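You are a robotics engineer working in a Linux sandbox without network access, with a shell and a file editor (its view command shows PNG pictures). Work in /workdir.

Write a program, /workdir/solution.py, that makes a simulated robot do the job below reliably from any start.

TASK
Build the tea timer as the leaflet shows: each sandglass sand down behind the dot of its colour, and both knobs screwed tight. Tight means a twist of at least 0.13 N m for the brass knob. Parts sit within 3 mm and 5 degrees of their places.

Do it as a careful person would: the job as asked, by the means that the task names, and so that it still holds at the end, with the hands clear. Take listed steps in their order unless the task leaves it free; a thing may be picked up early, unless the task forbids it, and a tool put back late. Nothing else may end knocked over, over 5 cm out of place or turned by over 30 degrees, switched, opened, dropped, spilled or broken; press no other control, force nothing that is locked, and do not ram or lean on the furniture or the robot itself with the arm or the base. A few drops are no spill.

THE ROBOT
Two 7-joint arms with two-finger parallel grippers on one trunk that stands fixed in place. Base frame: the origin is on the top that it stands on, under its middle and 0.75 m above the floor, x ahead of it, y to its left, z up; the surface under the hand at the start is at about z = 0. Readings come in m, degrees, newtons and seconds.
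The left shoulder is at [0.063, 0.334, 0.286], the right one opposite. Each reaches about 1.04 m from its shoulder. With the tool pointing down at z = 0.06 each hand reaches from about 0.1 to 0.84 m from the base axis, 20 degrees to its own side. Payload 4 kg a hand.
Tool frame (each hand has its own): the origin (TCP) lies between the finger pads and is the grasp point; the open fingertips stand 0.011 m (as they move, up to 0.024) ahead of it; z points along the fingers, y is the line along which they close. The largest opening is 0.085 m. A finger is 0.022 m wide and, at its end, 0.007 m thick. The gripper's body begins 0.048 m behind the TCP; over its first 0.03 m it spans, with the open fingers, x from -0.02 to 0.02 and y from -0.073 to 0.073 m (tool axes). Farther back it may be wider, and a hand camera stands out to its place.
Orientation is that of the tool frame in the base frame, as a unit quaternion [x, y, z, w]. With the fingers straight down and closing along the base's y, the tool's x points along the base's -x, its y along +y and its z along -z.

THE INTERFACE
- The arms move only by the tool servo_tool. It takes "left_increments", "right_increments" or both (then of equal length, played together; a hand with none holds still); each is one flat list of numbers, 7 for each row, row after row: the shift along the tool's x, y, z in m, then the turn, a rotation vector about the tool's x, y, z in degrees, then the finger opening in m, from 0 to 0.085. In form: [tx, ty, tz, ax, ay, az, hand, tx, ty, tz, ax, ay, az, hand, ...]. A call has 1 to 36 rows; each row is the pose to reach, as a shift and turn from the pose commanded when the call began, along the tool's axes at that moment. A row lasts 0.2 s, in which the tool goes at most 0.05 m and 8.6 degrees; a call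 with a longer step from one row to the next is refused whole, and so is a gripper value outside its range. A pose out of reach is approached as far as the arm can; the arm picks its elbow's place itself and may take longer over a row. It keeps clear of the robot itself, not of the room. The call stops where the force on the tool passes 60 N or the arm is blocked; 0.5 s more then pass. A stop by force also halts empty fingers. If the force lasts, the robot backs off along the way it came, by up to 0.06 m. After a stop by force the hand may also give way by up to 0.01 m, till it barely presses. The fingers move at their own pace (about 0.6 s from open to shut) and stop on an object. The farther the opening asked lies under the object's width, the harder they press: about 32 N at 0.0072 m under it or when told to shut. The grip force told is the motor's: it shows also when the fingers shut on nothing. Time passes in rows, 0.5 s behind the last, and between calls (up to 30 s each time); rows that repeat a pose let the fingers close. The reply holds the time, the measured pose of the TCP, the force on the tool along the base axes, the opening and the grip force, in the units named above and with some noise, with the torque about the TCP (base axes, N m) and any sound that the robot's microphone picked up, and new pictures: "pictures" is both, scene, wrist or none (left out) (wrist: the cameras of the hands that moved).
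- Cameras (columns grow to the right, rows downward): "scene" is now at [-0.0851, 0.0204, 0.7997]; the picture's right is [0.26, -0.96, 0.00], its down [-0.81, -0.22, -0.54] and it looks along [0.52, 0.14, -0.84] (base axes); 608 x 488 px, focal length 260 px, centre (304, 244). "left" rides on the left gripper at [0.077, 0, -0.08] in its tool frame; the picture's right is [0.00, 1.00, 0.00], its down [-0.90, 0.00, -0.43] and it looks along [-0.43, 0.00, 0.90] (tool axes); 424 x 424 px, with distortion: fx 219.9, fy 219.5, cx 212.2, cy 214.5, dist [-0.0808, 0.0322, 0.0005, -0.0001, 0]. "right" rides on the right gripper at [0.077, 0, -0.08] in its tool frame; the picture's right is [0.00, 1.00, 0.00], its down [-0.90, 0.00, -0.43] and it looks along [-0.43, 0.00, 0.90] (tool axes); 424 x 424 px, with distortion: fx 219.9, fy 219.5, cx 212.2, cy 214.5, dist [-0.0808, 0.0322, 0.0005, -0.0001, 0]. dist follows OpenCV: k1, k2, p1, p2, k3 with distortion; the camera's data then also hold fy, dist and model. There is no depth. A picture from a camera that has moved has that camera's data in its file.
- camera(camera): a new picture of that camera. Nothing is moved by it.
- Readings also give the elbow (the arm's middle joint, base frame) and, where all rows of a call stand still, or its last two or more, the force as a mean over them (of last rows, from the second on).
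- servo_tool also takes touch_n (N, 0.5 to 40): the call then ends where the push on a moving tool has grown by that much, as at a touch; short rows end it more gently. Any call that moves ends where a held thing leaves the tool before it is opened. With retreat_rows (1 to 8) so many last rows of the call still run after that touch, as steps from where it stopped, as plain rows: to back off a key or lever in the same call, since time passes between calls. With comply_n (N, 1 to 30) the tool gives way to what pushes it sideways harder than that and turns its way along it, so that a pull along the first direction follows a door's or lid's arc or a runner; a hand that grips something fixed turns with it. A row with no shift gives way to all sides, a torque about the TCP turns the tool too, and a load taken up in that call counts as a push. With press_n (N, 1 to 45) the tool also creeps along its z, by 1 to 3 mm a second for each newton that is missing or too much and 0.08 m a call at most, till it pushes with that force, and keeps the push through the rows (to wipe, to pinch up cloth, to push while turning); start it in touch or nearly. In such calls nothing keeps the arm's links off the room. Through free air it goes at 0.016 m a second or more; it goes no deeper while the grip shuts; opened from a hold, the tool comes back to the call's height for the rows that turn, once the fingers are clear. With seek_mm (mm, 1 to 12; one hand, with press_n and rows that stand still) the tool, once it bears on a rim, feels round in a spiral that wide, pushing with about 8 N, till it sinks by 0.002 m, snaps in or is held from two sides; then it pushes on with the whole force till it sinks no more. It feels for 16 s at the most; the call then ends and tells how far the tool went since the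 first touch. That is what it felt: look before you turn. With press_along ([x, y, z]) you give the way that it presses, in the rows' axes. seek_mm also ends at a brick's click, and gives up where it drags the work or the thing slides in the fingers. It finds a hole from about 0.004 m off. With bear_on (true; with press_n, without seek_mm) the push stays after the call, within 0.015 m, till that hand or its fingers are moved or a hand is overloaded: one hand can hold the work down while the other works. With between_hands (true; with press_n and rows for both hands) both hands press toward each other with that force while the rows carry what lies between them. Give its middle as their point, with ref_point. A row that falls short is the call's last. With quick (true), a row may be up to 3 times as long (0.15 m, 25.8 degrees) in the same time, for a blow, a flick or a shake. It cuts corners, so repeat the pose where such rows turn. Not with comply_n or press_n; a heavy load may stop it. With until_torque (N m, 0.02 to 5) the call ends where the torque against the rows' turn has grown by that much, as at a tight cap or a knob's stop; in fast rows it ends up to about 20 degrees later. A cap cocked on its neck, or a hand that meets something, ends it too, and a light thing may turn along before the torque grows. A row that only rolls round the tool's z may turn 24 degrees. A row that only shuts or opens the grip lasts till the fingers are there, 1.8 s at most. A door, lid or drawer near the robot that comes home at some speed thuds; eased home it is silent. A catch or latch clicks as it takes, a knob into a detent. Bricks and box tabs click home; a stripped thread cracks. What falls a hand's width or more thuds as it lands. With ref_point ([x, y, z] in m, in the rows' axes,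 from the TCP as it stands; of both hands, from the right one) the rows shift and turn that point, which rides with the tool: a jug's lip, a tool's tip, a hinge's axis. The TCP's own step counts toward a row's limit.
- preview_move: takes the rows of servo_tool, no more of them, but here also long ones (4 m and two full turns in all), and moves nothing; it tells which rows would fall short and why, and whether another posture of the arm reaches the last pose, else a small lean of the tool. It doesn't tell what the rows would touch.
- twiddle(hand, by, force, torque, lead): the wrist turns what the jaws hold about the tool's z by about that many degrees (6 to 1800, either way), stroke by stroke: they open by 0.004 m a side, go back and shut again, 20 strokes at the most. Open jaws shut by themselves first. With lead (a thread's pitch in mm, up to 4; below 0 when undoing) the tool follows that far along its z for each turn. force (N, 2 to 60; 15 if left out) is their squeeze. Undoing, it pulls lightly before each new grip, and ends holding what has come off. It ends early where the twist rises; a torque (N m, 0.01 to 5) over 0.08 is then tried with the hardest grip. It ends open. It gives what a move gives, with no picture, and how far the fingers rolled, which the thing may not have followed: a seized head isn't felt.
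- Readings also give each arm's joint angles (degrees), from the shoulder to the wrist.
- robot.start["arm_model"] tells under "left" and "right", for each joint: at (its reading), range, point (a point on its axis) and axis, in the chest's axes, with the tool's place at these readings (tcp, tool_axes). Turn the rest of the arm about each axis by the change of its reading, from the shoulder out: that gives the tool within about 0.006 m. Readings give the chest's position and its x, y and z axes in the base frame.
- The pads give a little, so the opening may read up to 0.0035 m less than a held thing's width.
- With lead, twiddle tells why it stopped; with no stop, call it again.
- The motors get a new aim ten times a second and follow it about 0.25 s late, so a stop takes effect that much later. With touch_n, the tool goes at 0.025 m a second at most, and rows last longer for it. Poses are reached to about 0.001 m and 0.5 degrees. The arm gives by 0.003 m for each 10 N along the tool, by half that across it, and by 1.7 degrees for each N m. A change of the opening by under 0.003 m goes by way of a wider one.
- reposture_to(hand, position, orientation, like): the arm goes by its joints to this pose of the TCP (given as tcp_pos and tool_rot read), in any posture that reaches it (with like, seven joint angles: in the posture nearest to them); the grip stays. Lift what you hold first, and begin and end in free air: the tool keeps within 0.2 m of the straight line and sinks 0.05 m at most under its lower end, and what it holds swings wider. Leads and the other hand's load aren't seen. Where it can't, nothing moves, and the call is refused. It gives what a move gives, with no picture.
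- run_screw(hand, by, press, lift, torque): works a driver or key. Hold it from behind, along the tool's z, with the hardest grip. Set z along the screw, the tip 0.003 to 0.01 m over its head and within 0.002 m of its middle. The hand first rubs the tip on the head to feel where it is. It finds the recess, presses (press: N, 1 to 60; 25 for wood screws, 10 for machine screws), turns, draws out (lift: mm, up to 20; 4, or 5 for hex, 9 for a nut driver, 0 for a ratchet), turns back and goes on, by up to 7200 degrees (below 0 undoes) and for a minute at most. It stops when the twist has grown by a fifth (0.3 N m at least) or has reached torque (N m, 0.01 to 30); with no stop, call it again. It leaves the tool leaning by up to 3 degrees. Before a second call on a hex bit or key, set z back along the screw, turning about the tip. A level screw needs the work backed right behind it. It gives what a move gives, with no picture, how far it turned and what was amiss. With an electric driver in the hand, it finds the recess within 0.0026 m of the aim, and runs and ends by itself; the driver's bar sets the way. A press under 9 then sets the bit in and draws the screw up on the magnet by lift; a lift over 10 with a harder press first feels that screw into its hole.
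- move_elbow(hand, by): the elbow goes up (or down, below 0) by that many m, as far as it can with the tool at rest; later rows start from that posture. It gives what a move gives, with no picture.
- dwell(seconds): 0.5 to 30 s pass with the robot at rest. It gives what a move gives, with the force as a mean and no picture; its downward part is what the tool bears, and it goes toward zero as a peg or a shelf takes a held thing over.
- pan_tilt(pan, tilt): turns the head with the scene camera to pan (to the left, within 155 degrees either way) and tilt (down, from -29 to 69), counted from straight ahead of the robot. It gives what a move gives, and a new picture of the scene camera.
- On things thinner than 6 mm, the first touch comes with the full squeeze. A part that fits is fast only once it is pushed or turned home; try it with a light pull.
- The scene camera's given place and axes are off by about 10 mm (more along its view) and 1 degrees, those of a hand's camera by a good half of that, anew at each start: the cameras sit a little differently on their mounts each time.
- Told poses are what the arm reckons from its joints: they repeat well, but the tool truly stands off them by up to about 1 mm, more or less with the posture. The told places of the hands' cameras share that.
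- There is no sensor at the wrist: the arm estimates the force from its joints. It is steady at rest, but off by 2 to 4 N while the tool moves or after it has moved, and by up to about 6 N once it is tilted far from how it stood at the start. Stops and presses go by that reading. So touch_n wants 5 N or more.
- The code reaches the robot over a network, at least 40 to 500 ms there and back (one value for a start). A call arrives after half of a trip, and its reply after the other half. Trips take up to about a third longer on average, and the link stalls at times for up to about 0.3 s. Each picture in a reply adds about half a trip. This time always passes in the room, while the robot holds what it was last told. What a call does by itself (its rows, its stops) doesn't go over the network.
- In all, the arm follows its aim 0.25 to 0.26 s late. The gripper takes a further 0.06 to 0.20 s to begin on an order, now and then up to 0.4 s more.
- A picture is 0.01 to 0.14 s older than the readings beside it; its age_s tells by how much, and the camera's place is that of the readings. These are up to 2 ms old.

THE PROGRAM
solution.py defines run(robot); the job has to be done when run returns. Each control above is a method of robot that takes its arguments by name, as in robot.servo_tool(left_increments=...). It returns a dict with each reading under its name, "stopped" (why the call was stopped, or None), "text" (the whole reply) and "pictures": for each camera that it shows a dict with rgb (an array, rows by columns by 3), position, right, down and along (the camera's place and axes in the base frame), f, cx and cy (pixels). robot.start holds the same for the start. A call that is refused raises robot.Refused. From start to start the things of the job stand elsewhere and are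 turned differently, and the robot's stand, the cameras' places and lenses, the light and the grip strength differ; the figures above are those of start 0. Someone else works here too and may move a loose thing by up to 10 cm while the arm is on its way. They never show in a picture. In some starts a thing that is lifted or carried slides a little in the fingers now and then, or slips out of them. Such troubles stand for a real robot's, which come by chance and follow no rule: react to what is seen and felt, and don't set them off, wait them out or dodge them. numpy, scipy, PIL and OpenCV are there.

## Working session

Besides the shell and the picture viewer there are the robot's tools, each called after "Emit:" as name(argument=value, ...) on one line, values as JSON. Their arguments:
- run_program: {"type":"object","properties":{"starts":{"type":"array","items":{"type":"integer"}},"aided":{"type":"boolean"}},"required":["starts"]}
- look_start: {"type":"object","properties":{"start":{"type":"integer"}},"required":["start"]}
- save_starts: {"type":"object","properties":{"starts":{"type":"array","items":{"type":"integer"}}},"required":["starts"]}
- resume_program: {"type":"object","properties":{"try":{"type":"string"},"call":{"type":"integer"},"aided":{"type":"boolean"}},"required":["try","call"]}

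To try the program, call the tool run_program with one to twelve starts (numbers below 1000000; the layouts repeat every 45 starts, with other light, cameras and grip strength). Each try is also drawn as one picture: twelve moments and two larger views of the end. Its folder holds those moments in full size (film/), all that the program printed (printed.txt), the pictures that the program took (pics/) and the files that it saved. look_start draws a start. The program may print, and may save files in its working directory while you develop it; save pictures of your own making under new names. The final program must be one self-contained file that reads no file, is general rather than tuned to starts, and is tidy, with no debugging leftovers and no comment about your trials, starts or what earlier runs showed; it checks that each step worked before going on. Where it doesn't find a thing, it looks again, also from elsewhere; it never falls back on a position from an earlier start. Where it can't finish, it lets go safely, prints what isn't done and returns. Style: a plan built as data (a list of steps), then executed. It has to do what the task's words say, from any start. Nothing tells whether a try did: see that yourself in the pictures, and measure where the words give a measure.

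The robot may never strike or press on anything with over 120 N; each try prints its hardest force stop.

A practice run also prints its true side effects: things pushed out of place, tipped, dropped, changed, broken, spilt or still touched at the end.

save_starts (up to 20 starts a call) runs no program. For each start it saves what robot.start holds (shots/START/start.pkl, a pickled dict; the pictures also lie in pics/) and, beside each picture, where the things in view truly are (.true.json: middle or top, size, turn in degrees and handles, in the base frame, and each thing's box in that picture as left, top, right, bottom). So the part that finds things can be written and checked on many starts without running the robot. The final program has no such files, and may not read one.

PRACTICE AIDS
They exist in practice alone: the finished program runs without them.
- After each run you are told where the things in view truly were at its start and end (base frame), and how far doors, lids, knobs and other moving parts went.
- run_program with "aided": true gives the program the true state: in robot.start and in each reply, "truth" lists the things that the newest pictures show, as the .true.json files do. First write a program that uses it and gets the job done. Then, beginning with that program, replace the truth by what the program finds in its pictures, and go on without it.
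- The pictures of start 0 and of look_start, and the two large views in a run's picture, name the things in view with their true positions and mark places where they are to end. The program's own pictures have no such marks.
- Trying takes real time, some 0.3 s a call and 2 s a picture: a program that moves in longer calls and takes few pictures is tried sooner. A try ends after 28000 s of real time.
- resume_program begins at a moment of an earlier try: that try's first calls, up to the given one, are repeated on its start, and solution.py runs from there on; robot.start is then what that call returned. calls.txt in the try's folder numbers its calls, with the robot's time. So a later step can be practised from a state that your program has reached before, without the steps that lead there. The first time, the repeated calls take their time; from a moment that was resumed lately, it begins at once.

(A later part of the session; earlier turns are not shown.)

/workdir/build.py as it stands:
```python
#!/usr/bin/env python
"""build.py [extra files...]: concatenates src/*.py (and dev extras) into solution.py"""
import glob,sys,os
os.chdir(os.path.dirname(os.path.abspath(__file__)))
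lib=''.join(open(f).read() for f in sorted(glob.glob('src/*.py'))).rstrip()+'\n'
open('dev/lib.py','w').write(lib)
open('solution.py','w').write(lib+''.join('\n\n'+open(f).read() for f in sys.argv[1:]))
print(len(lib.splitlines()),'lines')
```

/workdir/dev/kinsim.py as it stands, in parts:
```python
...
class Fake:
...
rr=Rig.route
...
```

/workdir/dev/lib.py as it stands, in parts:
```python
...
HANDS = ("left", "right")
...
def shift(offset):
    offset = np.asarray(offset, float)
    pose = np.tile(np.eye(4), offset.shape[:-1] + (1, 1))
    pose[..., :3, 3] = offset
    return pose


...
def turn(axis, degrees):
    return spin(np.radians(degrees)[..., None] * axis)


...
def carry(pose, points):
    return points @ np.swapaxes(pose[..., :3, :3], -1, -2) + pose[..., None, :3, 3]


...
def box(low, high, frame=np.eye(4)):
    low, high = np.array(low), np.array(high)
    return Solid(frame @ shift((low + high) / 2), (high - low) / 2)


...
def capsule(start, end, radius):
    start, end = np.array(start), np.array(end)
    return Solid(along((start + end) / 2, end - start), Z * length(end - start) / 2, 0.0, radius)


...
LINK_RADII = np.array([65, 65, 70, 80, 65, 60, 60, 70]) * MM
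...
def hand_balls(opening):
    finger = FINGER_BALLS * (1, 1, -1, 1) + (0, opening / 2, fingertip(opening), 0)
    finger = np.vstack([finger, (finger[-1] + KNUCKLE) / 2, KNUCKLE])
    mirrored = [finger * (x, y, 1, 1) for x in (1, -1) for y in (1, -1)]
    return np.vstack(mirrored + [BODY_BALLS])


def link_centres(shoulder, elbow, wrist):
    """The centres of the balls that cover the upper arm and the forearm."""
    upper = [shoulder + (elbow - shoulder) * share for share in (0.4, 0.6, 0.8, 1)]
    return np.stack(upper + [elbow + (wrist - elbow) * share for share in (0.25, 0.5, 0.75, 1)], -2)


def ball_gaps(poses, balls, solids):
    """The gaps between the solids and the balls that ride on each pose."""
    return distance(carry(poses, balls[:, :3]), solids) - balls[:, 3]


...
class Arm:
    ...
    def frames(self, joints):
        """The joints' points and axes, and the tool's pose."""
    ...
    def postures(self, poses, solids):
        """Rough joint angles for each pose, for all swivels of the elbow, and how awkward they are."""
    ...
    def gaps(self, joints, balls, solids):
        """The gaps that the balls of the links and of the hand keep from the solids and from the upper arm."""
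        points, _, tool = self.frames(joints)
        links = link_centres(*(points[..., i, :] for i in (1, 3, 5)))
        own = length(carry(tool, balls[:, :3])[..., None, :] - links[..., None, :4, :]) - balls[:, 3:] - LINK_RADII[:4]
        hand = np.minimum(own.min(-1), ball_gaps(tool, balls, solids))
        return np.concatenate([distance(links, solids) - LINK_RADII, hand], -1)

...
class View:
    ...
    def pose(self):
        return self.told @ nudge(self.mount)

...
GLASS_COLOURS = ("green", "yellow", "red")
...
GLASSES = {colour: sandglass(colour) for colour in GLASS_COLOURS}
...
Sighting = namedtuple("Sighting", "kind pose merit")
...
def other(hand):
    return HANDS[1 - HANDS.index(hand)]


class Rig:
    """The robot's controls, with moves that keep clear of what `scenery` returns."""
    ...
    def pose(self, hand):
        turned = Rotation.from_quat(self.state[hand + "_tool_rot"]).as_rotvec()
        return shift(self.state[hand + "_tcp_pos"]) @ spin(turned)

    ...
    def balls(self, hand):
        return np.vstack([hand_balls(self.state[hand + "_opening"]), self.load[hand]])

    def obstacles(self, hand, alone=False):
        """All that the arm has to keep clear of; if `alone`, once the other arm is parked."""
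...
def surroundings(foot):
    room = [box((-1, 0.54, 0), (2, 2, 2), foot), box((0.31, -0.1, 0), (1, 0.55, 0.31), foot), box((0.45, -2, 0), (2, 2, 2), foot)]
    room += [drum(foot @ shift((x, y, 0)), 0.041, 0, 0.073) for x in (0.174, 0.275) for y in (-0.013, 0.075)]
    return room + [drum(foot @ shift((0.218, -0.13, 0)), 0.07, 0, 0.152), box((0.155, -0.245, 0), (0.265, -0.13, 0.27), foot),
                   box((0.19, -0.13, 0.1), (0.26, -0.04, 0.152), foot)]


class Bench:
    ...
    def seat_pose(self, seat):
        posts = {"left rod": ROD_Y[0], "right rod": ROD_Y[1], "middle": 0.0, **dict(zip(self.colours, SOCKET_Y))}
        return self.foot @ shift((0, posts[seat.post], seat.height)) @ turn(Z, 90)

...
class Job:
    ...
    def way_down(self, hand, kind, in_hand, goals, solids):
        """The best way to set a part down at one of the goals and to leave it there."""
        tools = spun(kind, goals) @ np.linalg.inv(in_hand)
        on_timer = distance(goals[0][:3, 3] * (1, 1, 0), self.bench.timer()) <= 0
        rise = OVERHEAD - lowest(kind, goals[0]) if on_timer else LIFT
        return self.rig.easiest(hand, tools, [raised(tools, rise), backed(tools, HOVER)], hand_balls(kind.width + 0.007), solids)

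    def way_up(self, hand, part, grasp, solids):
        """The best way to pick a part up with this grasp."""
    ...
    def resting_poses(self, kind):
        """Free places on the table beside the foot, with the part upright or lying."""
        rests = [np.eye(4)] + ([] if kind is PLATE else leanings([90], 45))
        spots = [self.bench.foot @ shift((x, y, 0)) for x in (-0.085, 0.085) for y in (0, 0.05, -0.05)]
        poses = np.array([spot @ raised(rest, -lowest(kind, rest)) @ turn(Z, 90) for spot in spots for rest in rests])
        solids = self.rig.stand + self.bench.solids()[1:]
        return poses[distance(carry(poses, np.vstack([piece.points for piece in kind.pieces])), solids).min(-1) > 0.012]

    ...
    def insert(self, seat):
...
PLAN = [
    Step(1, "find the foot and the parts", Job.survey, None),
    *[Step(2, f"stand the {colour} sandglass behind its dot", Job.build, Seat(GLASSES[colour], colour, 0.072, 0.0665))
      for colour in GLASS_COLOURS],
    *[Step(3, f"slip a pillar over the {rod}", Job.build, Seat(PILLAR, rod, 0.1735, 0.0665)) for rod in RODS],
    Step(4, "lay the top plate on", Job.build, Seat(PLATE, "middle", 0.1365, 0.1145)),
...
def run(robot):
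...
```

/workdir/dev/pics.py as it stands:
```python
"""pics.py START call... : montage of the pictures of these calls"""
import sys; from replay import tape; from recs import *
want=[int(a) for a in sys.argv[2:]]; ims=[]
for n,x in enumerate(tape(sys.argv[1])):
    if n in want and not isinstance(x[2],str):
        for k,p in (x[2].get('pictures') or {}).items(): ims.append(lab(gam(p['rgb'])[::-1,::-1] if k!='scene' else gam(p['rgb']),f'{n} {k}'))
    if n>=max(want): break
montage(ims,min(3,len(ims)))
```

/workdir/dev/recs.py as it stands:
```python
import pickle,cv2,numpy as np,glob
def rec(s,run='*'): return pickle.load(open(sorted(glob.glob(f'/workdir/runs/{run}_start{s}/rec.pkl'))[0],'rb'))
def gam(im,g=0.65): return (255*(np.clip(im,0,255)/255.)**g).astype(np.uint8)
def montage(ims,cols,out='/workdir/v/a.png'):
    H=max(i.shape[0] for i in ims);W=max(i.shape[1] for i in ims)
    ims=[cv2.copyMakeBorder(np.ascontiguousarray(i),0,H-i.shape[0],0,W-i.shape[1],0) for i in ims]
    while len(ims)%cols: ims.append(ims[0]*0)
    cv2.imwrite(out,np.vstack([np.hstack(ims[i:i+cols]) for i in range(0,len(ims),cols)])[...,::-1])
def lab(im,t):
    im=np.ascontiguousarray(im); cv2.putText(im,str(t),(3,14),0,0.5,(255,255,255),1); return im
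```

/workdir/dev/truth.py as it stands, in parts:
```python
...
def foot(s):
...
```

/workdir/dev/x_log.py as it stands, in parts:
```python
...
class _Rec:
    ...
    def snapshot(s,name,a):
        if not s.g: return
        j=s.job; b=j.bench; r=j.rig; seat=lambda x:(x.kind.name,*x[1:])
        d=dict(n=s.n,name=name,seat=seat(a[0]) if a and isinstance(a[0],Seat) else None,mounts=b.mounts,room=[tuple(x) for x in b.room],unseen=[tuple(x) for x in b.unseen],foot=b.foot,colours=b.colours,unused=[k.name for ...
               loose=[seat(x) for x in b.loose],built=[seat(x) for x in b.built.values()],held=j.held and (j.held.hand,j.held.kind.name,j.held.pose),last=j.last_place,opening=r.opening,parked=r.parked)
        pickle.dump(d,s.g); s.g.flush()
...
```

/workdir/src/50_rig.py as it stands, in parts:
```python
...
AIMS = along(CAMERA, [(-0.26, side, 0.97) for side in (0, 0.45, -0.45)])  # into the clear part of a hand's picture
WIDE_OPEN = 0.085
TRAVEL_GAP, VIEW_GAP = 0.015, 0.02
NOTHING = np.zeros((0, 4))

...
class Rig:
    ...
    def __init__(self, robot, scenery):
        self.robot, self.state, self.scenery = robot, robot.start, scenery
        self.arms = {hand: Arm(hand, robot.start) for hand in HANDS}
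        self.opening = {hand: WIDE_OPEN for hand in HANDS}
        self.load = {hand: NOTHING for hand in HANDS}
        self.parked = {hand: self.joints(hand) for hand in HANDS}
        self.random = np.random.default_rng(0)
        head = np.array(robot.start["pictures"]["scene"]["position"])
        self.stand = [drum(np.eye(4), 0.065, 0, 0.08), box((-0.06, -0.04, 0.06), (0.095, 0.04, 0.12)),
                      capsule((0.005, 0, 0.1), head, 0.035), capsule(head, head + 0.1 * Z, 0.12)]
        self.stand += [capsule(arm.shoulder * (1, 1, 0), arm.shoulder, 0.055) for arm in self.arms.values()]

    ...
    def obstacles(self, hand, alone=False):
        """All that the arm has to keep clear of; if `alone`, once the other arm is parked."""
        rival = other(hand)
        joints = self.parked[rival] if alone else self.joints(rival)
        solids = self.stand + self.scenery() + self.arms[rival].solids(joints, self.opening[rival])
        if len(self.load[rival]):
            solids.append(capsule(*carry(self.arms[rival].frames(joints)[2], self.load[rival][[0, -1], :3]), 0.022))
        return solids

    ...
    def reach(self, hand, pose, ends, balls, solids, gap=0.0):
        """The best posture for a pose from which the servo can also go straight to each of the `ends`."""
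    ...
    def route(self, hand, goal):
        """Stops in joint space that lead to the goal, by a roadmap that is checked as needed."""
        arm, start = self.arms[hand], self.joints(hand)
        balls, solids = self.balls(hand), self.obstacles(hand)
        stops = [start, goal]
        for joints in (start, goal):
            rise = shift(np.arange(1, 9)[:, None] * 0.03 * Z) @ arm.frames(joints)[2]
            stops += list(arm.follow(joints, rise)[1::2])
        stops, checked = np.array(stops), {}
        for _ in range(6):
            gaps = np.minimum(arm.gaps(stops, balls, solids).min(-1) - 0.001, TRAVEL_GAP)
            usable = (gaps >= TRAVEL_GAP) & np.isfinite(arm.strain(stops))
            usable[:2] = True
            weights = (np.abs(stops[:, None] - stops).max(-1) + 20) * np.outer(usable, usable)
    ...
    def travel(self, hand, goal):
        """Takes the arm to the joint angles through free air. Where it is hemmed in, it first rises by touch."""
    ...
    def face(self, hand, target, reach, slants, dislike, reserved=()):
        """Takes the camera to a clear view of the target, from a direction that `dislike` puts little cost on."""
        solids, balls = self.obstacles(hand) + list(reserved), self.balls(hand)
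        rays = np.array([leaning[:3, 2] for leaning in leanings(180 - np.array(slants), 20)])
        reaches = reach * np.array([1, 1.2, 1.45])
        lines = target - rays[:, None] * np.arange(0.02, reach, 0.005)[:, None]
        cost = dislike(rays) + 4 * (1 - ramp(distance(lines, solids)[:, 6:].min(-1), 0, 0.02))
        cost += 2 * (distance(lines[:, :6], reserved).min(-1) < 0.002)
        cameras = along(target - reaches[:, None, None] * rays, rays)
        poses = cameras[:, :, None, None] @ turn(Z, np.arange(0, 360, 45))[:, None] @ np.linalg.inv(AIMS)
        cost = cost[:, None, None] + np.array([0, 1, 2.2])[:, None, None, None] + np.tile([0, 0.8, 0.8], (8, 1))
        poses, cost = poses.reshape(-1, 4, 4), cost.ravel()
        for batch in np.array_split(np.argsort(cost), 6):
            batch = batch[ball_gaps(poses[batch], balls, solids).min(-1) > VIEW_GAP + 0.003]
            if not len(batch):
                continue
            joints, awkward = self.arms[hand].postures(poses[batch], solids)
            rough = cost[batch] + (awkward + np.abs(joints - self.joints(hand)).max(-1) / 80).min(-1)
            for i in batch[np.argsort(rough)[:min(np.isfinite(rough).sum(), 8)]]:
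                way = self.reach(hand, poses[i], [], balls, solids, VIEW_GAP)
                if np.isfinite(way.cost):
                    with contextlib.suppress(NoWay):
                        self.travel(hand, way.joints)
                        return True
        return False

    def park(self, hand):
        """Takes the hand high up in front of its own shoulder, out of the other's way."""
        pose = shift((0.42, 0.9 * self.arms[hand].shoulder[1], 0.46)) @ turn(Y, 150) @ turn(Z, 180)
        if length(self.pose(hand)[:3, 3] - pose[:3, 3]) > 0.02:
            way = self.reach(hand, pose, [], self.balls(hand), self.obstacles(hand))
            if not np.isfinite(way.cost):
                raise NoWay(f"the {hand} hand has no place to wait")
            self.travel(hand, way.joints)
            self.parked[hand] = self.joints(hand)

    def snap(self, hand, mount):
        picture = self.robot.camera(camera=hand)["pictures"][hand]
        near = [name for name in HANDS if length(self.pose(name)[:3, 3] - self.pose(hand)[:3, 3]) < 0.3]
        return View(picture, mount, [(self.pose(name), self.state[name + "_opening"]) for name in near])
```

```bash
cd /workdir && python - <<'E'
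f='src/50_rig.py'
s=open(f).read()
a=s.index("        for batch in np.array_split"); b=s.index("    def park(")
s=s[:a]+'''        free = np.flatnonzero(ball_gaps(poses, balls, solids).min(-1) > VIEW_GAP + 0.003)
        free = free[np.argsort(cost[free])[:1000]]
        joints, awkward = self.arms[hand].postures(poses[free], solids)
        cost = cost[free] + (1.5 * awkward + np.abs(joints - self.joints(hand)).max(-1) / 80).min(-1)
        for i in free[np.argsort(cost)[:min(np.isfinite(cost).sum(), 25)]]:
            way = self.reach(hand, poses[i], [], balls, solids, VIEW_GAP)
            if np.isfinite(way.cost):
                with contextlib.suppress(NoWay):
                    self.travel(hand, way.joints)
                    return True
        return False

'''+s[b:]
open(f,'w').write(s)
E
python build.py dev/x_log.py && cd dev && export OMP_NUM_THREADS=1 && (timeout 550 python kinsim.py 2 11 > /tmp/a.txt & timeout 550 python kinsim.py 29 17 >/tmp/b.txt; wait; cat /tmp/a.txt /tmp/b.txt | sed 's/NOROUTE/N/g')
```

```text
1539 lines
2 | gr r0:0.3 w21/70/55 | ye r20:1.4 w25/58/25 | re r20:1.5 w25/58/25 | pi r0:1.1 w25/70/40 | pi r20:1.9 N N N N N N N N N N N N N N N N N w25/58/20 | to l0:0.4 N N N N N N N N w30/45/20 | br l0:0.6 w25/70/35 N [Try 1 to set a knob on the right rod: the left arm has no free way.] N [Try 2 to set a knob on the right rod: the left arm has no free way.] | br l0:0.9 w21/70/55 || 267c 720s 52cpu
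11 | gr r0:0.4 w21/70/55 | ye r20:1.5 w25/58/25 | re r90:3.8 DOWN90 | re r77:2.5 DOWN90 | re r77:2.5 DOWN90 | re r77:2.5 DOWN90 [Try 1 to stand the red sandglass behind its dot: no hand can take the red sandglass to its seat.] | re r77:2.5 DOWN90 | re r77:2.5 DOWN90 | re r77:2.5 DOWN90 | re r77:2.5 DOWN90 [Try 2 to stand the red sandglass behind its dot: no hand can take the red sandglass to its seat.] | re r77:2.5 DOWN90 | re r77:2.5 DOWN90 | re r77:2.5 DOWN90 | re r77:2.5 DOWN90 [Try 3 to stand the red sandglass behind its dot: no hand can take the red sandglass to its seat.] | re r77:2.5 DOWN90 | re r77:2.5 DOWN90 | re r77:2.5 DOWN90 | re r77:2.5 DOWN90 [Try 4 to stand the red sandglass behind its dot: no hand can take the red sandglass to its seat.] | re r77:2.5 DOWN90 | re r77:2.5 DOWN90 | re r77:2.5 DOWN90 | re r77:2.5 DOWN90 [Try 5 to stand the red sandglass behind its dot: no hand c || 523c 1515s 107cpu
29 | gr l20:1.7 N w30/45/10 | ye l0:1.4 N N N w30/45/15 | re r20:1.4 w25/58/25 | pi l20:1.6 N N N N N N N N N N N N N w25/45/20 | pi r20:1.8 N N N N N N N N N N N N N w25/45/0 | to l0:0.4 N N N N N N N N w30/45/20 | br l0:0.8 N N N N N N N N N N w30/58/55 N [Try 1 to set a knob on the right rod: the left arm has no free way.] | br l0:0.8 w21/70/50 || 264c 699s 101cpu
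17 | gr l35:4.1 w25/45/40 | ye r20:1.7 w25/58/40 | re r20:1.5 N N N N N N N N N N N N N N N N N N N N N N N w30/45/35 | pi l20:1.5 N N N N N N N N N N N N w21/45/40 N [Try 1 to slip a pillar over the right rod: the left arm has no free way.] | pi l20:2.0 w25/70/60 [Try 1 to lay the top plate on: no hand can take the top plate as it lies.] [Try 2 to lay the top plate on: no hand can take the top plate as it lies.] [Try 3 to lay the top plate on: no hand can take the top plate as it lies.] [Try 4 to lay the top plate on: no hand can take the top plate as it lies.] [Try 5 to lay the top plate on: no hand can take the top plate as it lies.] [Not done: lay the top plate on; set a kno || 184c 516s 57cpu
```

```bash
cd /workdir/dev && cat > draw.py <<'E'
from lib import *
from recs import montage,lab
def draw(rig,arms,solids,t=''):
    """arms: list of (hand,joints,colour); top view (x up, y left) and front view"""
    ims=[]
    for ax in(0,1):
        im=np.full((420,560,3),255,np.uint8); sc=400
        P=(lambda p:(int(280-p[1]*sc),int(340-p[0]*sc))) if ax==0 else (lambda p:(int(280-p[1]*sc),int(400-p[2]*sc)))
        for so in solids:
            if np.max(so.half)>0.9 and so.pose[2,3]<0: continue
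            c=np.array(list(itertools.product((-1,1),repeat=3)))*so.half
            ring=np.array([(np.cos(a),np.sin(a),0) for a in np.arange(0,6.28,0.4)])*so.radius
            pts=carry(so.pose,(c[:,None]+ring).reshape(-1,3))
            cv2.polylines(im,[cv2.convexHull(np.array([P(p) for p in pts]))],True,(150,150,150),max(1,int(2*so.pad*sc)))
        for h,q,col in arms:
            pts,_,tool=rig.arms[h].frames(q); L=link_centres(pts[1],pts[3],pts[5]); b=hand_balls(0.05)
            for p,r in zip(np.vstack([L,carry(tool,b[:,:3])]),np.r_[LINK_RADII,b[:,3]]): cv2.circle(im,P(p),int(r*sc),col,1)
            cv2.polylines(im,[np.array([P(p) for p in(pts[1],pts[3],pts[5],tool[:3,3])])],False,col,2)
        ims.append(im)
    im=np.vstack(ims); cv2.putText(im,t,(3,14),0,0.45,(0,0,0),1); return im
E
cat > t23.py <<'E'
import kinsim; from kinsim import *
import kinsim as K
from draw import *
np.set_printoptions(precision=0,suppress=True,linewidth=200)
ims=[]; seen=set()
def route(s,h,g):
    t0=time.time()
    try: return K.rr(s,h,g)
    except NoWay:
        a=s.arms[h]; b=s.balls(h); so=s.obstacles(h); q=s.joints(h); key=tuple(s.joints(other(h)).round())
        def w(q):
            gs=[a.gaps(q,b,[x]) for x in so]; i=int(np.argmin([x.min() for x in gs])); return f'{gs[i].min()*1000:.0f}mm solid{i-len(so)} ball{gs[i].argmin()}'
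        if (key,h) not in seen:
            seen.add((key,h)); print(h,q,w(q),s.pose(h)[:3,3]*1000,'->',g,w(g),a.frames(g)[2][:3,3]*1000,'other',s.joints(other(h)),f'{time.time()-t0:.1f}s')
            ims.append(draw(s,[(h,q,(0,160,0)),(h,g,(255,0,0)),(other(h),s.joints(other(h)),(0,0,255))],s.stand+s.scenery()))
        if len(ims)>2: montage(ims,3); raise SystemExit
        raise
Rig.route=route
K.F=Fake(int(sys.argv[1])); K.out=[]; run(K.F); montage(ims,3)
E
python t23.py 2
```

```text
Traceback (most recent call last):
  File "/workdir/dev/t23.py", line 8, in route
    try: return K.rr(s,h,g)
                ~~~~^^^^^^^
  File "/workdir/dev/lib.py", line 880, in route
    raise NoWay(f"the {hand} arm has no free way")
lib.NoWay: the left arm has no free way

During handling of the above exception, another exception occurred:

Traceback (most recent call last):
  File "/workdir/dev/t23.py", line 19, in <module>
    K.F=Fake(int(sys.argv[1])); K.out=[]; run(K.F); montage(ims,3)
                                          ~~~^^^^^
  File "/workdir/dev/lib.py", line 1528, in run
    step.action(job, step.seat)
    ~~~~~~~~~~~^^^^^^^^^^^^^^^^
  File "/workdir/dev/lib.py", line 1454, in build
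    self.insert(seat)
    ~~~~~~~~~~~^^^^^^
  File "/workdir/dev/lib.py", line 1407, in insert
    self.bring(seat)
    ~~~~~~~~~~^^^^^^
  File "/workdir/dev/kinsim.py", line 60, in f
    def f(s,*a,**k): r=raw(s,*a,**k); after(s,r,*a); return r
                       ~~~^^^^^^^^^^
  File "/workdir/dev/lib.py", line 1348, in bring
    if not rig.face(other(hand), target, 0.21, (45, 58, 70), lambda rays: 3 - 3 * np.abs(rays @ way.pose[:3, 1]), reserved):
           ~~~~~~~~^^^^^^^^^^^^^^^^^^^^^^^^^^^^^^^^^^^^^^^^^^^^^^^^^^^^^^^^^^^^^^^^^^^^^^^^^^^^^^^^^^^^^^^^^^^^^^^^^^^^^^^^
  File "/workdir/dev/lib.py", line 931, in face
    self.travel(hand, way.joints)
    ~~~~~~~~~~~^^^^^^^^^^^^^^^^^^
  File "/workdir/dev/lib.py", line 886, in travel
    stops = self.route(hand, goal)
  File "/workdir/dev/t23.py", line 14, in route
    seen.add((key,h)); print(h,q,w(q),s.pose(h)[:3,3]*1000,'->',g,w(g),a.frames(g)[2][:3,3]*1000,'other',s.joints(other(h)),f'{time.time()-t0:.1f}s')
                       ~~~~~^^^^^^^^^^^^^^^^^^^^^^^^^^^^^^^^^^^^^^^^^^^^^^^^^^^^^^^^^^^^^^^^^^^^^^^^^^^^^^^^^^^^^^^^^^^^^^^^^^^^^^^^^^^^^^^^^^^^^^^^^
TypeError: <lambda>() takes 1 positional argument but 11 were given
```

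View /workdir/v/a.png

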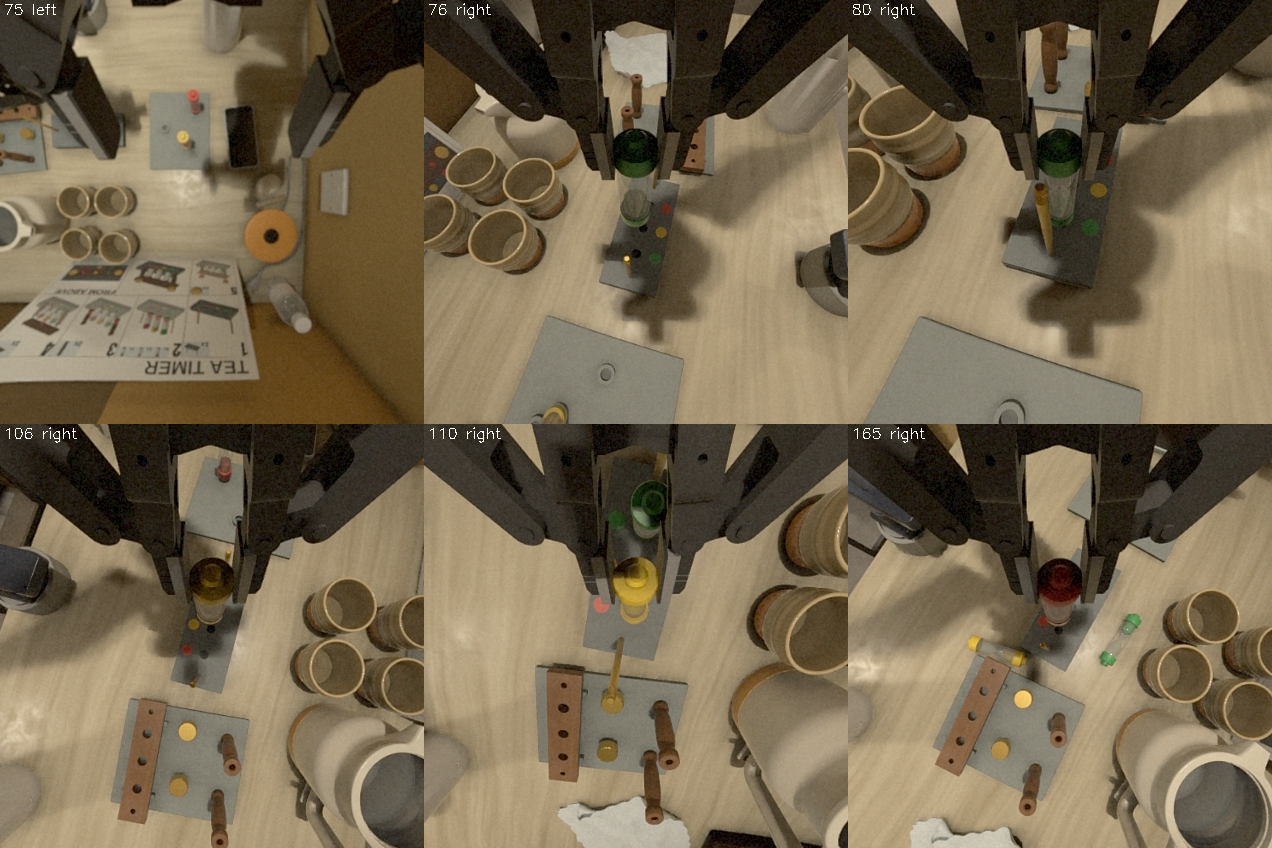

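```bash
cd /workdir/dev && sed -i 's/^from draw import \*/from draw import *\nfrom builtins import print/' t23.py && python t23.py 2 2>&1 | tail -5
```

```text
left [  9. -14.   0.  98.   5.  67. -10.] 48mm solid-30 ball0 [420. 297. 460.] -> [ 136.   77.   63.   81.    6.   77. -111.] 43mm solid-33 ball53 [ 178. -114.  155.] other [57. 22. -1. 96. 11. 80. 29.] 0.8s
right [  9. -14.   0.  98.   5.  67. -10.] 48mm solid-29 ball0 [ 420. -297.  460.] -> [ 137.   70.   48.   96.   23.   61. -108.] 26mm solid-33 ball43 [193.  91. 120.] other [ 54.  22.  -0. 106.  -0.  52.  36.] 1.5s
left [  9. -14.   0.  98.   5.  67. -10.] 48mm solid-30 ball0 [420. 297. 460.] -> [66. 52. -0. 63.  0. 65. 69.] 32mm solid-2 ball7 [ 308. -235.   99.] other [  9. -14.   0.  98.   5.  67. -10.] 0.4s
```

View /workdir/v/a.png

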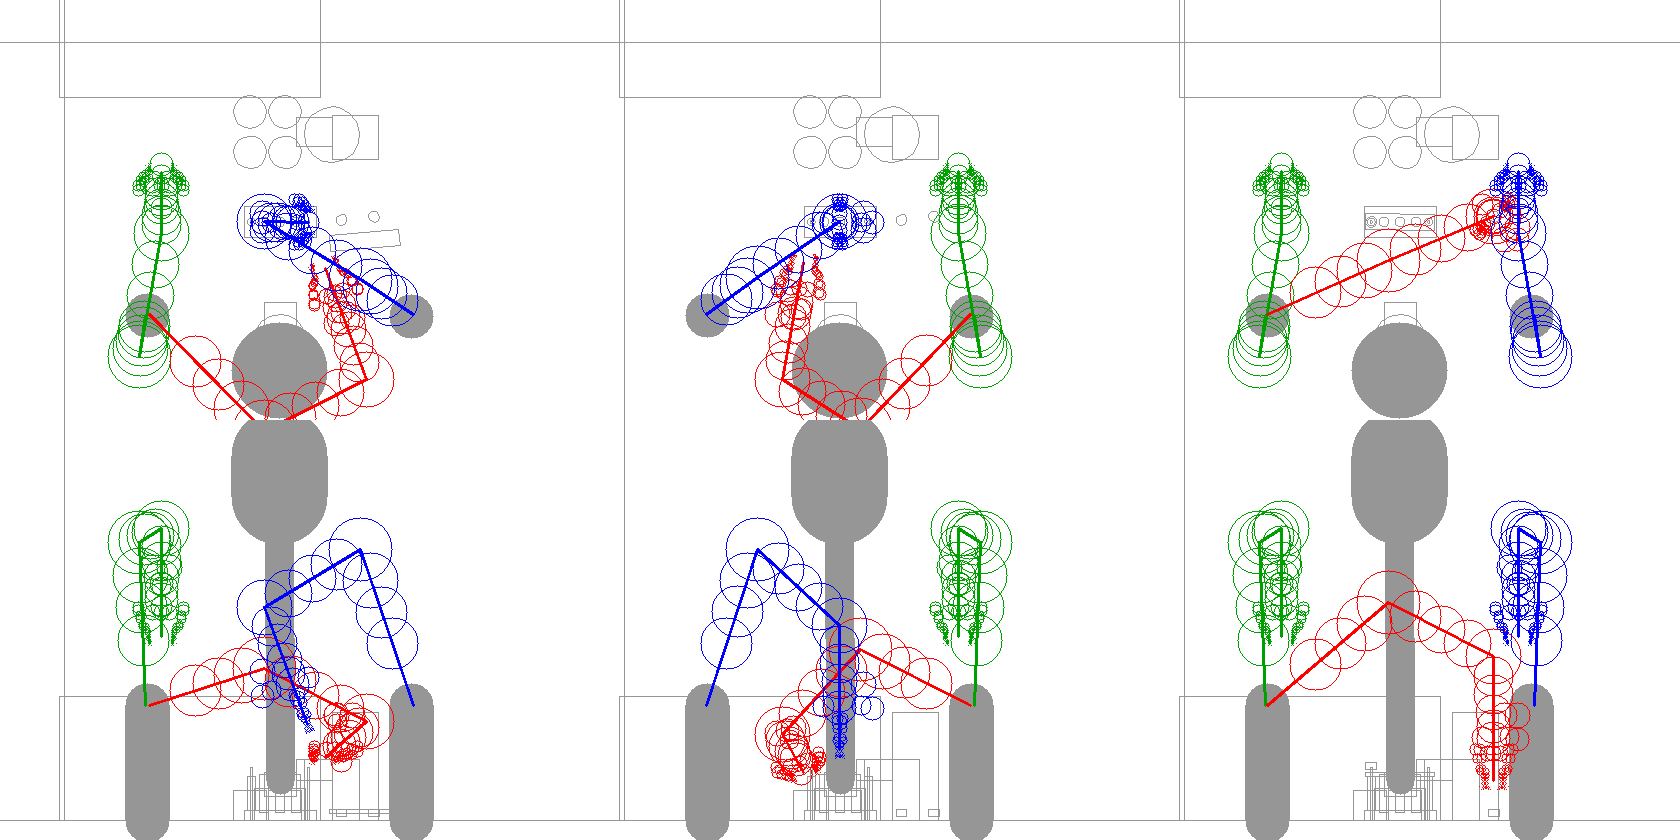

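View /workdir/runs/011_start2/film/06_239s.png

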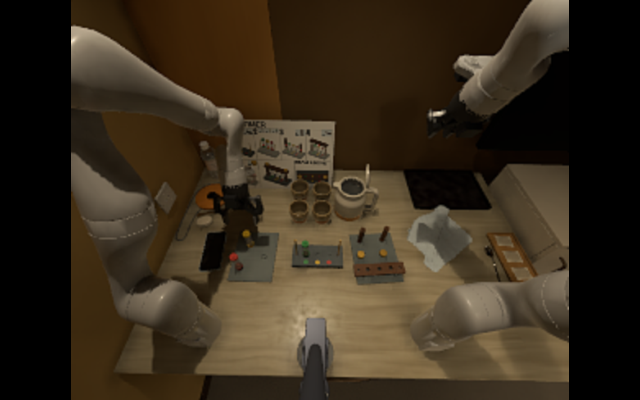

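```bash
cd /workdir && cat > solution.py <<'E'
def run(robot):
    for pan, tilt in ((0, 0), (70, 0), (-70, 10), (150, 20)):
        robot.pan_tilt(pan=pan, tilt=tilt)
E
cd dev && python truth.py | tail -n +2 | awk '{n=$1" "$2; if(c[n]++<1) print}' | cut -c1-110
```

```text
bottle cap [0.4, 0.47, 0.17] (0.031, 0.031, 0.014) -52.0 9
earbud case [0.14, 0.45, 0.01] (0.062, 0.046, 0.014) -66.0 3
electric kettle [0.22, -0.14, 0.07] (0.172, 0.124, 0.147) -99.0 41
kettle base [0.27, 0.45, 0.02] (0.138, 0.138, 0.029) -90.0 1
kettle cord [0.2, 0.52, 0.0] () None 1
kettle lid [0.21, -0.17, 0.21] () None 45
kettle plug [0.39, 0.42, 0.01] (0.035, 0.023, 0.067) -120.0 2
kettle switch [0.21, -0.2, 0.02] () None 28
lipstick [0.18, 0.45, 0.01] (0.074, 0.015, 0.011) -74.0 5
mobile phone [0.02, 0.38, 0.0] (0.076, 0.156, 0.01) -84.0 3
slate timer foot [0.0, 0.0, 0.06] (0.18, 0.08, 0.131) -90.0 6
stoneware cup [0.17, -0.01, 0.04] (0.075, 0.077, 0.071) 111.0 34
tea timer leaflet [0.39, 0.15, 0.15] (0.42, 0.126, 0.293) -90.0 11
water bottle [0.4, 0.47, 0.09] (0.058, 0.058, 0.178) -52.0 4
```

Emit:
run_program(starts=[2], aided=true)

```text
start 2: the program ran to its end; ended at 12 s after 4 calls; force stops 0; side effects: none; picture: runs/012_start2/film.png
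truly, at the start (base frame, m): red sandglass middle [0.248, 0.267, 0.057], turned -91.0 degrees; green sandglass middle [0.282, 0.137, 0.048], turned -14.0 degrees; yellow sandglass middle [0.334, 0.245, 0.056], turned 145.0 degrees; turned pillar middle [0.362, -0.157, 0.05], turned -85.0 degrees; turned pillar middle [0.369, -0.242, 0.05], turned -85.0 degrees; walnut top plate middle [0.248, -0.212, 0.022], turned -85.0 degrees; brass knob middle [0.3, -0.154, 0.018], turned -180.0 degrees; brass knob middle [0.308, -0.235, 0.018], turned -141.0 degrees; kettle lid middle [0.506, -0.172, 0.207], turned to 80.0 degrees (shut 0.0, open 80.0); kettle lid button middle [0.502, -0.195, 0.148], slid to -0.0 (shut 0.0, open 0.003); electric kettle middle [0.511, -0.14, 0.074], turned -99.0 degrees; tea timer leaflet middle [0.682, 0.155, 0.147], turned -90.0 degrees; kettle switch middle [0.501, -0.201, 0.016], turned to 0.0 degrees (shut 0.0, open 14.0); stoneware cup middle [0.468, -0.013, 0.035], turned 111.0 degrees; pillar board middle [0.301, -0.207, 0.012], turned -85.0 degrees; stoneware cup middle [0.469, 0.075, 0.035], turned 44.0 degrees
truly, at the end (base frame, m): green sandglass middle [0.282, 0.137, 0.048], turned -14.0 degrees; yellow sandglass middle [0.334, 0.245, 0.056], turned 145.0 degrees; turned pillar middle [0.362, -0.157, 0.05], turned -85.0 degrees; turned pillar middle [0.369, -0.242, 0.05], turned -85.0 degrees; walnut top plate middle [0.248, -0.212, 0.022], turned -85.0 degrees; brass knob middle [0.3, -0.154, 0.018], turned -180.0 degrees; brass knob middle [0.308, -0.235, 0.018], turned -141.0 degrees; kettle lid middle [0.506, -0.172, 0.207], turned to 80.0 degrees (shut 0.0, open 80.0); kettle lid button middle [0.502, -0.195, 0.148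], slid to -0.0 (shut 0.0, open 0.003); electric kettle middle [0.511, -0.14, 0.074], turned -99.0 degrees; tea timer leaflet middle [0.682, 0.155, 0.147], turned -90.0 degrees; kettle switch middle [0.501, -0.201, 0.016], turned to 0.0 degrees (shut 0.0, open 14.0); stoneware cup middle [0.468, -0.013, 0.035], turned 111.0 degrees; pillar board middle [0.301, -0.207, 0.012], turned -85.0 degrees; stoneware cup middle [0.469, 0.075, 0.035], turned 44.0 degrees; stoneware cup middle [0.577, 0.079, 0.035], turned -90.0 degrees
truly, parts that move: kettle lid turns from 0 (shut) to 80 (open) degrees: 80 at the start, 80 to 80 on the way, 80 at the end; kettle lid button slides from 0 (shut) to 3 (open) mm: -0 at the start, -0 to -0 on the way, -0 at the end; kettle switch turns from 0 (shut) to 14 (open) degrees: 0 at the start, 0 to 0 on the way, 0 at the end
```

```bash
cd /workdir && python - <<'E'
import glob,cv2,sys
sys.path.insert(0,'dev')
from recs import *
fs=sorted(glob.glob('runs/012_start2/pics/*scene.png'))[-4:]
montage([gam(cv2.imread(f)[...,::-1]) for f in fs],2)
E
```

```text
(no output)
```

View /workdir/v/a.png

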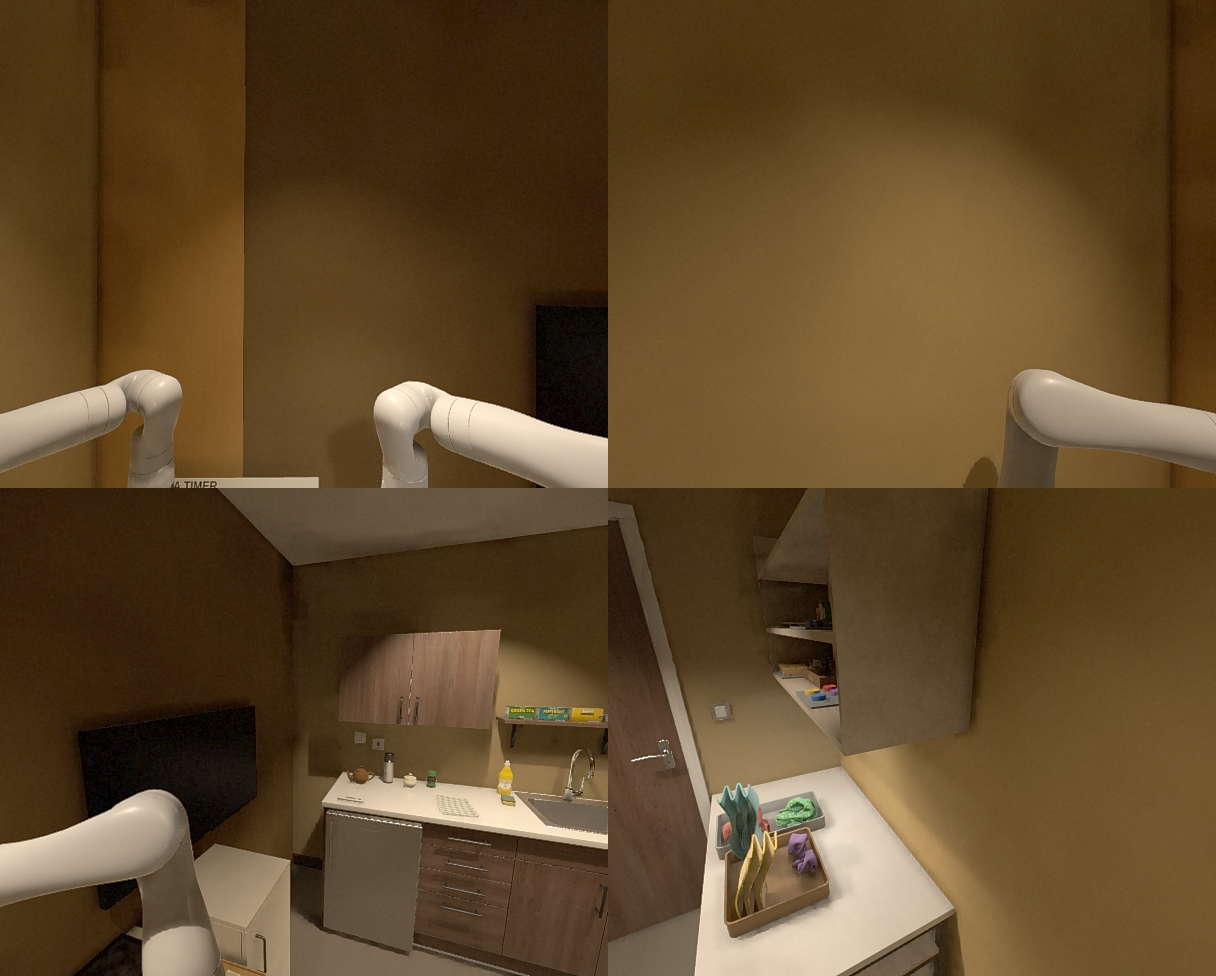

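```bash
cd /workdir
python - <<'E'
def sub(f,a,b,n=1):
    s=open(f).read(); assert s.count(a)>=1,(f,a); open(f,'w').write(s.replace(a,b) if n==0 else s.replace(a,b,n))
f='src/50_rig.py'
s=open(f).read()
a=s.index("    def park("); b=s.index("    def snap(")
s=s[:a]+'''    def park(self, hand):
        if np.abs(self.joints(hand) - PARKED).max() > 10:
            self.travel(hand, PARKED)

'''+s[b:]
open(f,'w').write(s)
sub(f,"        self.parked = {hand: self.joints(hand) for hand in HANDS}\n","")
sub(f,"self.parked[rival] if alone","PARKED if alone")
sub(f,"WIDE_OPEN = 0.085\n","WIDE_OPEN = 0.085\nPARKED = np.array([10.0, -22, 0, 80, 0, 65, 0])  # joint angles: high over its own shoulder, out of the other's way\n")
sub(f,"capsule(head, head + 0.1 * Z, 0.12)]","capsule(head, head + 0.1 * Z, 0.12),\n                      box((-2, -0.01, 0), (-0.1, 0.01, 2)), box((-2, -2, 0), (-0.33, 2, 2))]")
sub(f,"        stops = [start, goal]\n","        stops = [start, goal, PARKED]\n")
sub('dev/x_log.py',",parked=r.parked","")
E
python build.py dev/x_log.py && cd dev && cat > ks.sh <<'E'
#!/bin/bash
# ks.sh starts : kinsim on two cores
export OMP_NUM_THREADS=1 OPENBLAS_NUM_THREADS=1
printf '%s\n' "$@" | xargs -P2 -n1 timeout 280 python kinsim.py 2>&1 | sed 's/NOROUTE/N/g; s/Try \([0-9]\) to [^:]*:/T\1/g' | cut -c1-${W:-330}
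E
chmod +x ks.sh; ./ks.sh 2 29 6 7 8 10 12 13
```

```text
1534 lines
29 | gr r0:0.4 w25/70/55 | ye r0:0.8 w25/58/10 | re r0:0.6 w25/58/40 | pi l0:1.1 w25/58/40 | pi l0:0.5 w25/70/60 | to l0:0.4 w30/70/80 | br l0:0.7 w30/70/50 | br l0:0.4 w25/70/60 || 259c 646s 14cpu
2 | gr r0:0.4 w21/70/55 | ye r0:0.4 w25/58/10 | re r0:0.6 w25/58/25 | pi l0:1.0 w25/58/40 | pi l0:0.5 w25/70/60 | to l0:0.4 w30/70/80 | br l0:0.6 w25/70/35 | br l0:0.6 w25/70/60 || 264c 644s 14cpu
6 | gr r0:0.4 w30/58/55 | ye r20:1.4 w25/58/5 | re r20:1.6 w25/58/25 | pi r0:1.0 w21/70/65 | pi l0:0.9 w25/70/60 | to l15:1.7 w21/45/40 | br r0:1.9 w25/70/45 | br l0:0.6 w21/70/85 || 258c 657s 13cpu
7 | gr r0:0.4 w21/70/55 | ye r0:0.6 w25/58/10 | re r0:1.0 w25/58/25 | pi l20:1.7 w21/45/40 | pi l0:0.5 w25/70/60 | to l15:2.6 w21/45/40 | br l0:1.2 w21/58/75 | br l0:0.5 w25/70/60 || 279c 712s 15cpu
8 | gr r20:1.3 w21/58/10 | ye r20:1.4 w25/58/10 | re r20:1.6 w25/58/25 | pi r0:0.7 w25/70/40 | pi l0:0.5 w25/70/60 | to l0:1.2 N w30/45/20 | br l20:1.4 w21/58/60 | br l0:0.5 w21/70/50 || 254c 641s 15cpu
10 | gr r0:0.4 w21/70/55 | ye r0:0.7 w25/58/10 | re r0:0.6 w25/70/55 | pi l0:1.1 w25/58/40 | pi l0:0.6 w25/70/60 | to l0:0.4 w30/70/80 | br l0:2.0 w30/70/50 | br l0:0.5 w25/70/60 || 257c 649s 16cpu
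12 | gr r0:0.4 w21/70/55 | ye r0:0.6 w30/58/55 | re r20:1.2 w30/45/55 | pi l20:1.2 w21/45/40 | pi l0:0.5 w25/70/60 | to l0:0.7 w25/45/20 | br l0:1.2 w21/58/60 | br l0:0.5 w30/70/55 || 269c 685s 14cpu
13 | gr r0:0.4 w25/70/45 | ye r0:0.7 w25/58/40 | re r0:1.2 w25/70/55 | pi l0:0.5 w25/58/40 | pi l0:0.7 w25/70/60 | to l0:0.4 w30/70/80 | br l0:0.6 w30/58/65 | br l0:0.6 w25/70/15 || 260c 642s 15cpu
```

```bash
cd /workdir/dev && cat > t24.py <<'E'
from kinsim import *
from builtins import print
for n in map(int,sys.argv[1:]):
    F=Fake(n); job=Job(F,PLAN); b=job.bench; rig=job.rig
    b.foot=F.foot; b.colours=GLASS_COLOURS; b.room=surroundings(b.foot); b.unseen=[]
    print('start',n,F.foot[:2,3])
    k=GLASSES['red']; G=sorted(k.grasps,key=lambda g:np.degrees(np.arctan2(g.pose[0,2],-g.pose[2,2]))); print('     ',' '.join(f'{np.degrees(np.arctan2(g.pose[0,2],-g.pose[2,2])):4.0f}' for g in G))
    for full in(0,1):
      for st in PLAN[1:4]:
        b.built={x.seat[:2]:x.seat for x in PLAN[1:4] if x is not st and full}
        for h in HANDS: print(full,st.seat.post[0],h[0],' '.join(f"{job.way_down(h,k,np.linalg.inv(g.pose),[b.seat_pose(st.seat)],rig.obstacles(h,True)).cost:4.1f}" for g in G).replace('inf','  -'))
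    for P in job.resting_poses(k)[1:9]:
        print(P[:2,3],P[:2,2].round(1)+0,' '.join(f"{min(job.way_up(h,Sighting(k,P,0),g,rig.obstacles(h,True)).cost-g.cost for h in HANDS):4.1f}" for g in G).replace('inf','  -'))
E
OMP_NUM_THREADS=1 python t24.py 11
```

```text
start 11 [0.25 0.  ]
       -90  -77  -65  -55  -45  -35  -20    0   20   35   45   55   65   77   90
0 g l    -    -    -  3.8  1.8  1.1  0.7  1.0  0.4  0.4  1.0  2.9    -    -    -
0 g r    -    -    -    -  3.5  0.3  0.3  0.3  0.5  0.7  4.1    -    -    -    -
0 y l    -    -    -  3.7  0.7  0.2  0.2  0.5  0.4  0.7  1.1  3.1    -    -    -
0 y r    -    -    -  3.4  1.8  0.2  0.2  0.4  0.4  0.6  1.3  2.8    -    -    -
0 r l    -    -    -  1.7  0.4  0.2  0.3  0.3  0.5  0.7  0.8  1.9    -    -    -
0 r r    -    -    -  3.7  1.8  1.2  0.8  1.0  0.4  0.4  1.0  2.9    -    -    -
1 g l    -    -    -    -  4.8  2.0  1.0  1.0  0.4  2.3  3.4    -    -    -    -
1 g r    -    -    -    -    -  2.8  1.0  0.3  0.5  1.5    -    -    -    -    -
1 y l    -    -    -    -    -  2.5  1.0  0.4  0.4  1.4    -    -    -    -    -
1 y r    -    -    -    -    -  2.4  1.0  0.4  0.4  1.4    -    -    -    -    -
1 r l    -    -    -    -    -  2.7  0.9  0.3  0.5  1.5    -    -    -    -    -
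1 r r    -    -    -    -  4.7  2.0  1.1  1.0  0.4  2.3  3.3    -    -    -    -
[0.16 0.  ] [0. 1.]    -    -  0.5    -    -    -    -    -    -    -    -    -  2.0    -    -
[0.16 0.  ] [ 0. -1.]    -    -  0.5    -    -    -    -    -    -    -    -    -  2.0    -    -
[0.16 0.05] [0. 0.]    -    -    -    -  3.3  0.4  0.3  0.4  0.4  0.6  2.1    -    -    -    -
[0.16 0.05] [0. 1.]  0.9  0.5  5.1    -    -    -    -    -    -    -    -    -  6.8  1.7  1.2
[0.16 0.05] [ 0. -1.]    -    -    -    -    -    -    -    -    -    -    -    -    -    -    -
[ 0.16 -0.05] [0. 0.]    -    -    -    -  3.4  0.3  0.2  0.3  0.4  0.5  2.1    -    -    -    -
[ 0.16 -0.05] [0. 1.]    -    -    -    -    -    -    -    -    -    -    -    -    -    -    -
[ 0.16 -0.05] [ 0. -1.]  0.9  0.5  5.1    -    -    -    -    -    -    -    -    -  6.8  1.7  1.1
```

```bash
cd /workdir/dev && cat > t25.py <<'E'
from kinsim import *
from builtins import print
for n in map(int,sys.argv[1:]):
    F=Fake(n); job=Job(F,PLAN); b=job.bench; rig=job.rig
    b.foot=F.foot; b.colours=GLASS_COLOURS; b.room=surroundings(b.foot); b.unseen=[]
    print('start',n,F.foot[:2,3])
    k=GLASSES['red']; G=[g for g in k.grasps if abs(abs(np.degrees(np.arctan2(g.pose[0,2],-g.pose[2,2])))-35)<1]
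    b.built={x.seat[:2]:x.seat for x in PLAN[1:3]}
    for x in(0.085,-0.085):
      for y in(0.15,0.1,0.05,0,-0.05,-0.1,-0.15):
        r=[]
        for be in range(0,360,30):
            P=b.foot@shift((x,y,0.012))@turn(Z,be)@turn(Y,90)
            c=min(job.way_up(h,Sighting(k,P,0),g,rig.obstacles(h,True)).cost-g.cost for h in HANDS for g in G)
            if c<9: r.append(f'{be}:{c:.1f}')
        if r: print(x,y,*r)
E
OMP_NUM_THREADS=1 python t25.py 11 19
```

```text
start 11 [0.25 0.  ]
0.085 0.15 180:1.3
0.085 -0.15 180:1.4
-0.085 0.15 30:2.4
-0.085 0.1 30:4.3
start 19 [0.3 0. ]
0.085 0.15 180:0.9
0.085 0.1 90:3.1
0.085 0.05 90:2.8
0.085 -0.15 180:1.0 270:3.7
-0.085 0.15 30:2.2 60:3.9 180:6.3 270:5.0
-0.085 0.1 30:3.9 270:5.0
-0.085 -0.1 90:5.6
-0.085 -0.15 90:5.0 180:5.1 300:2.6
```

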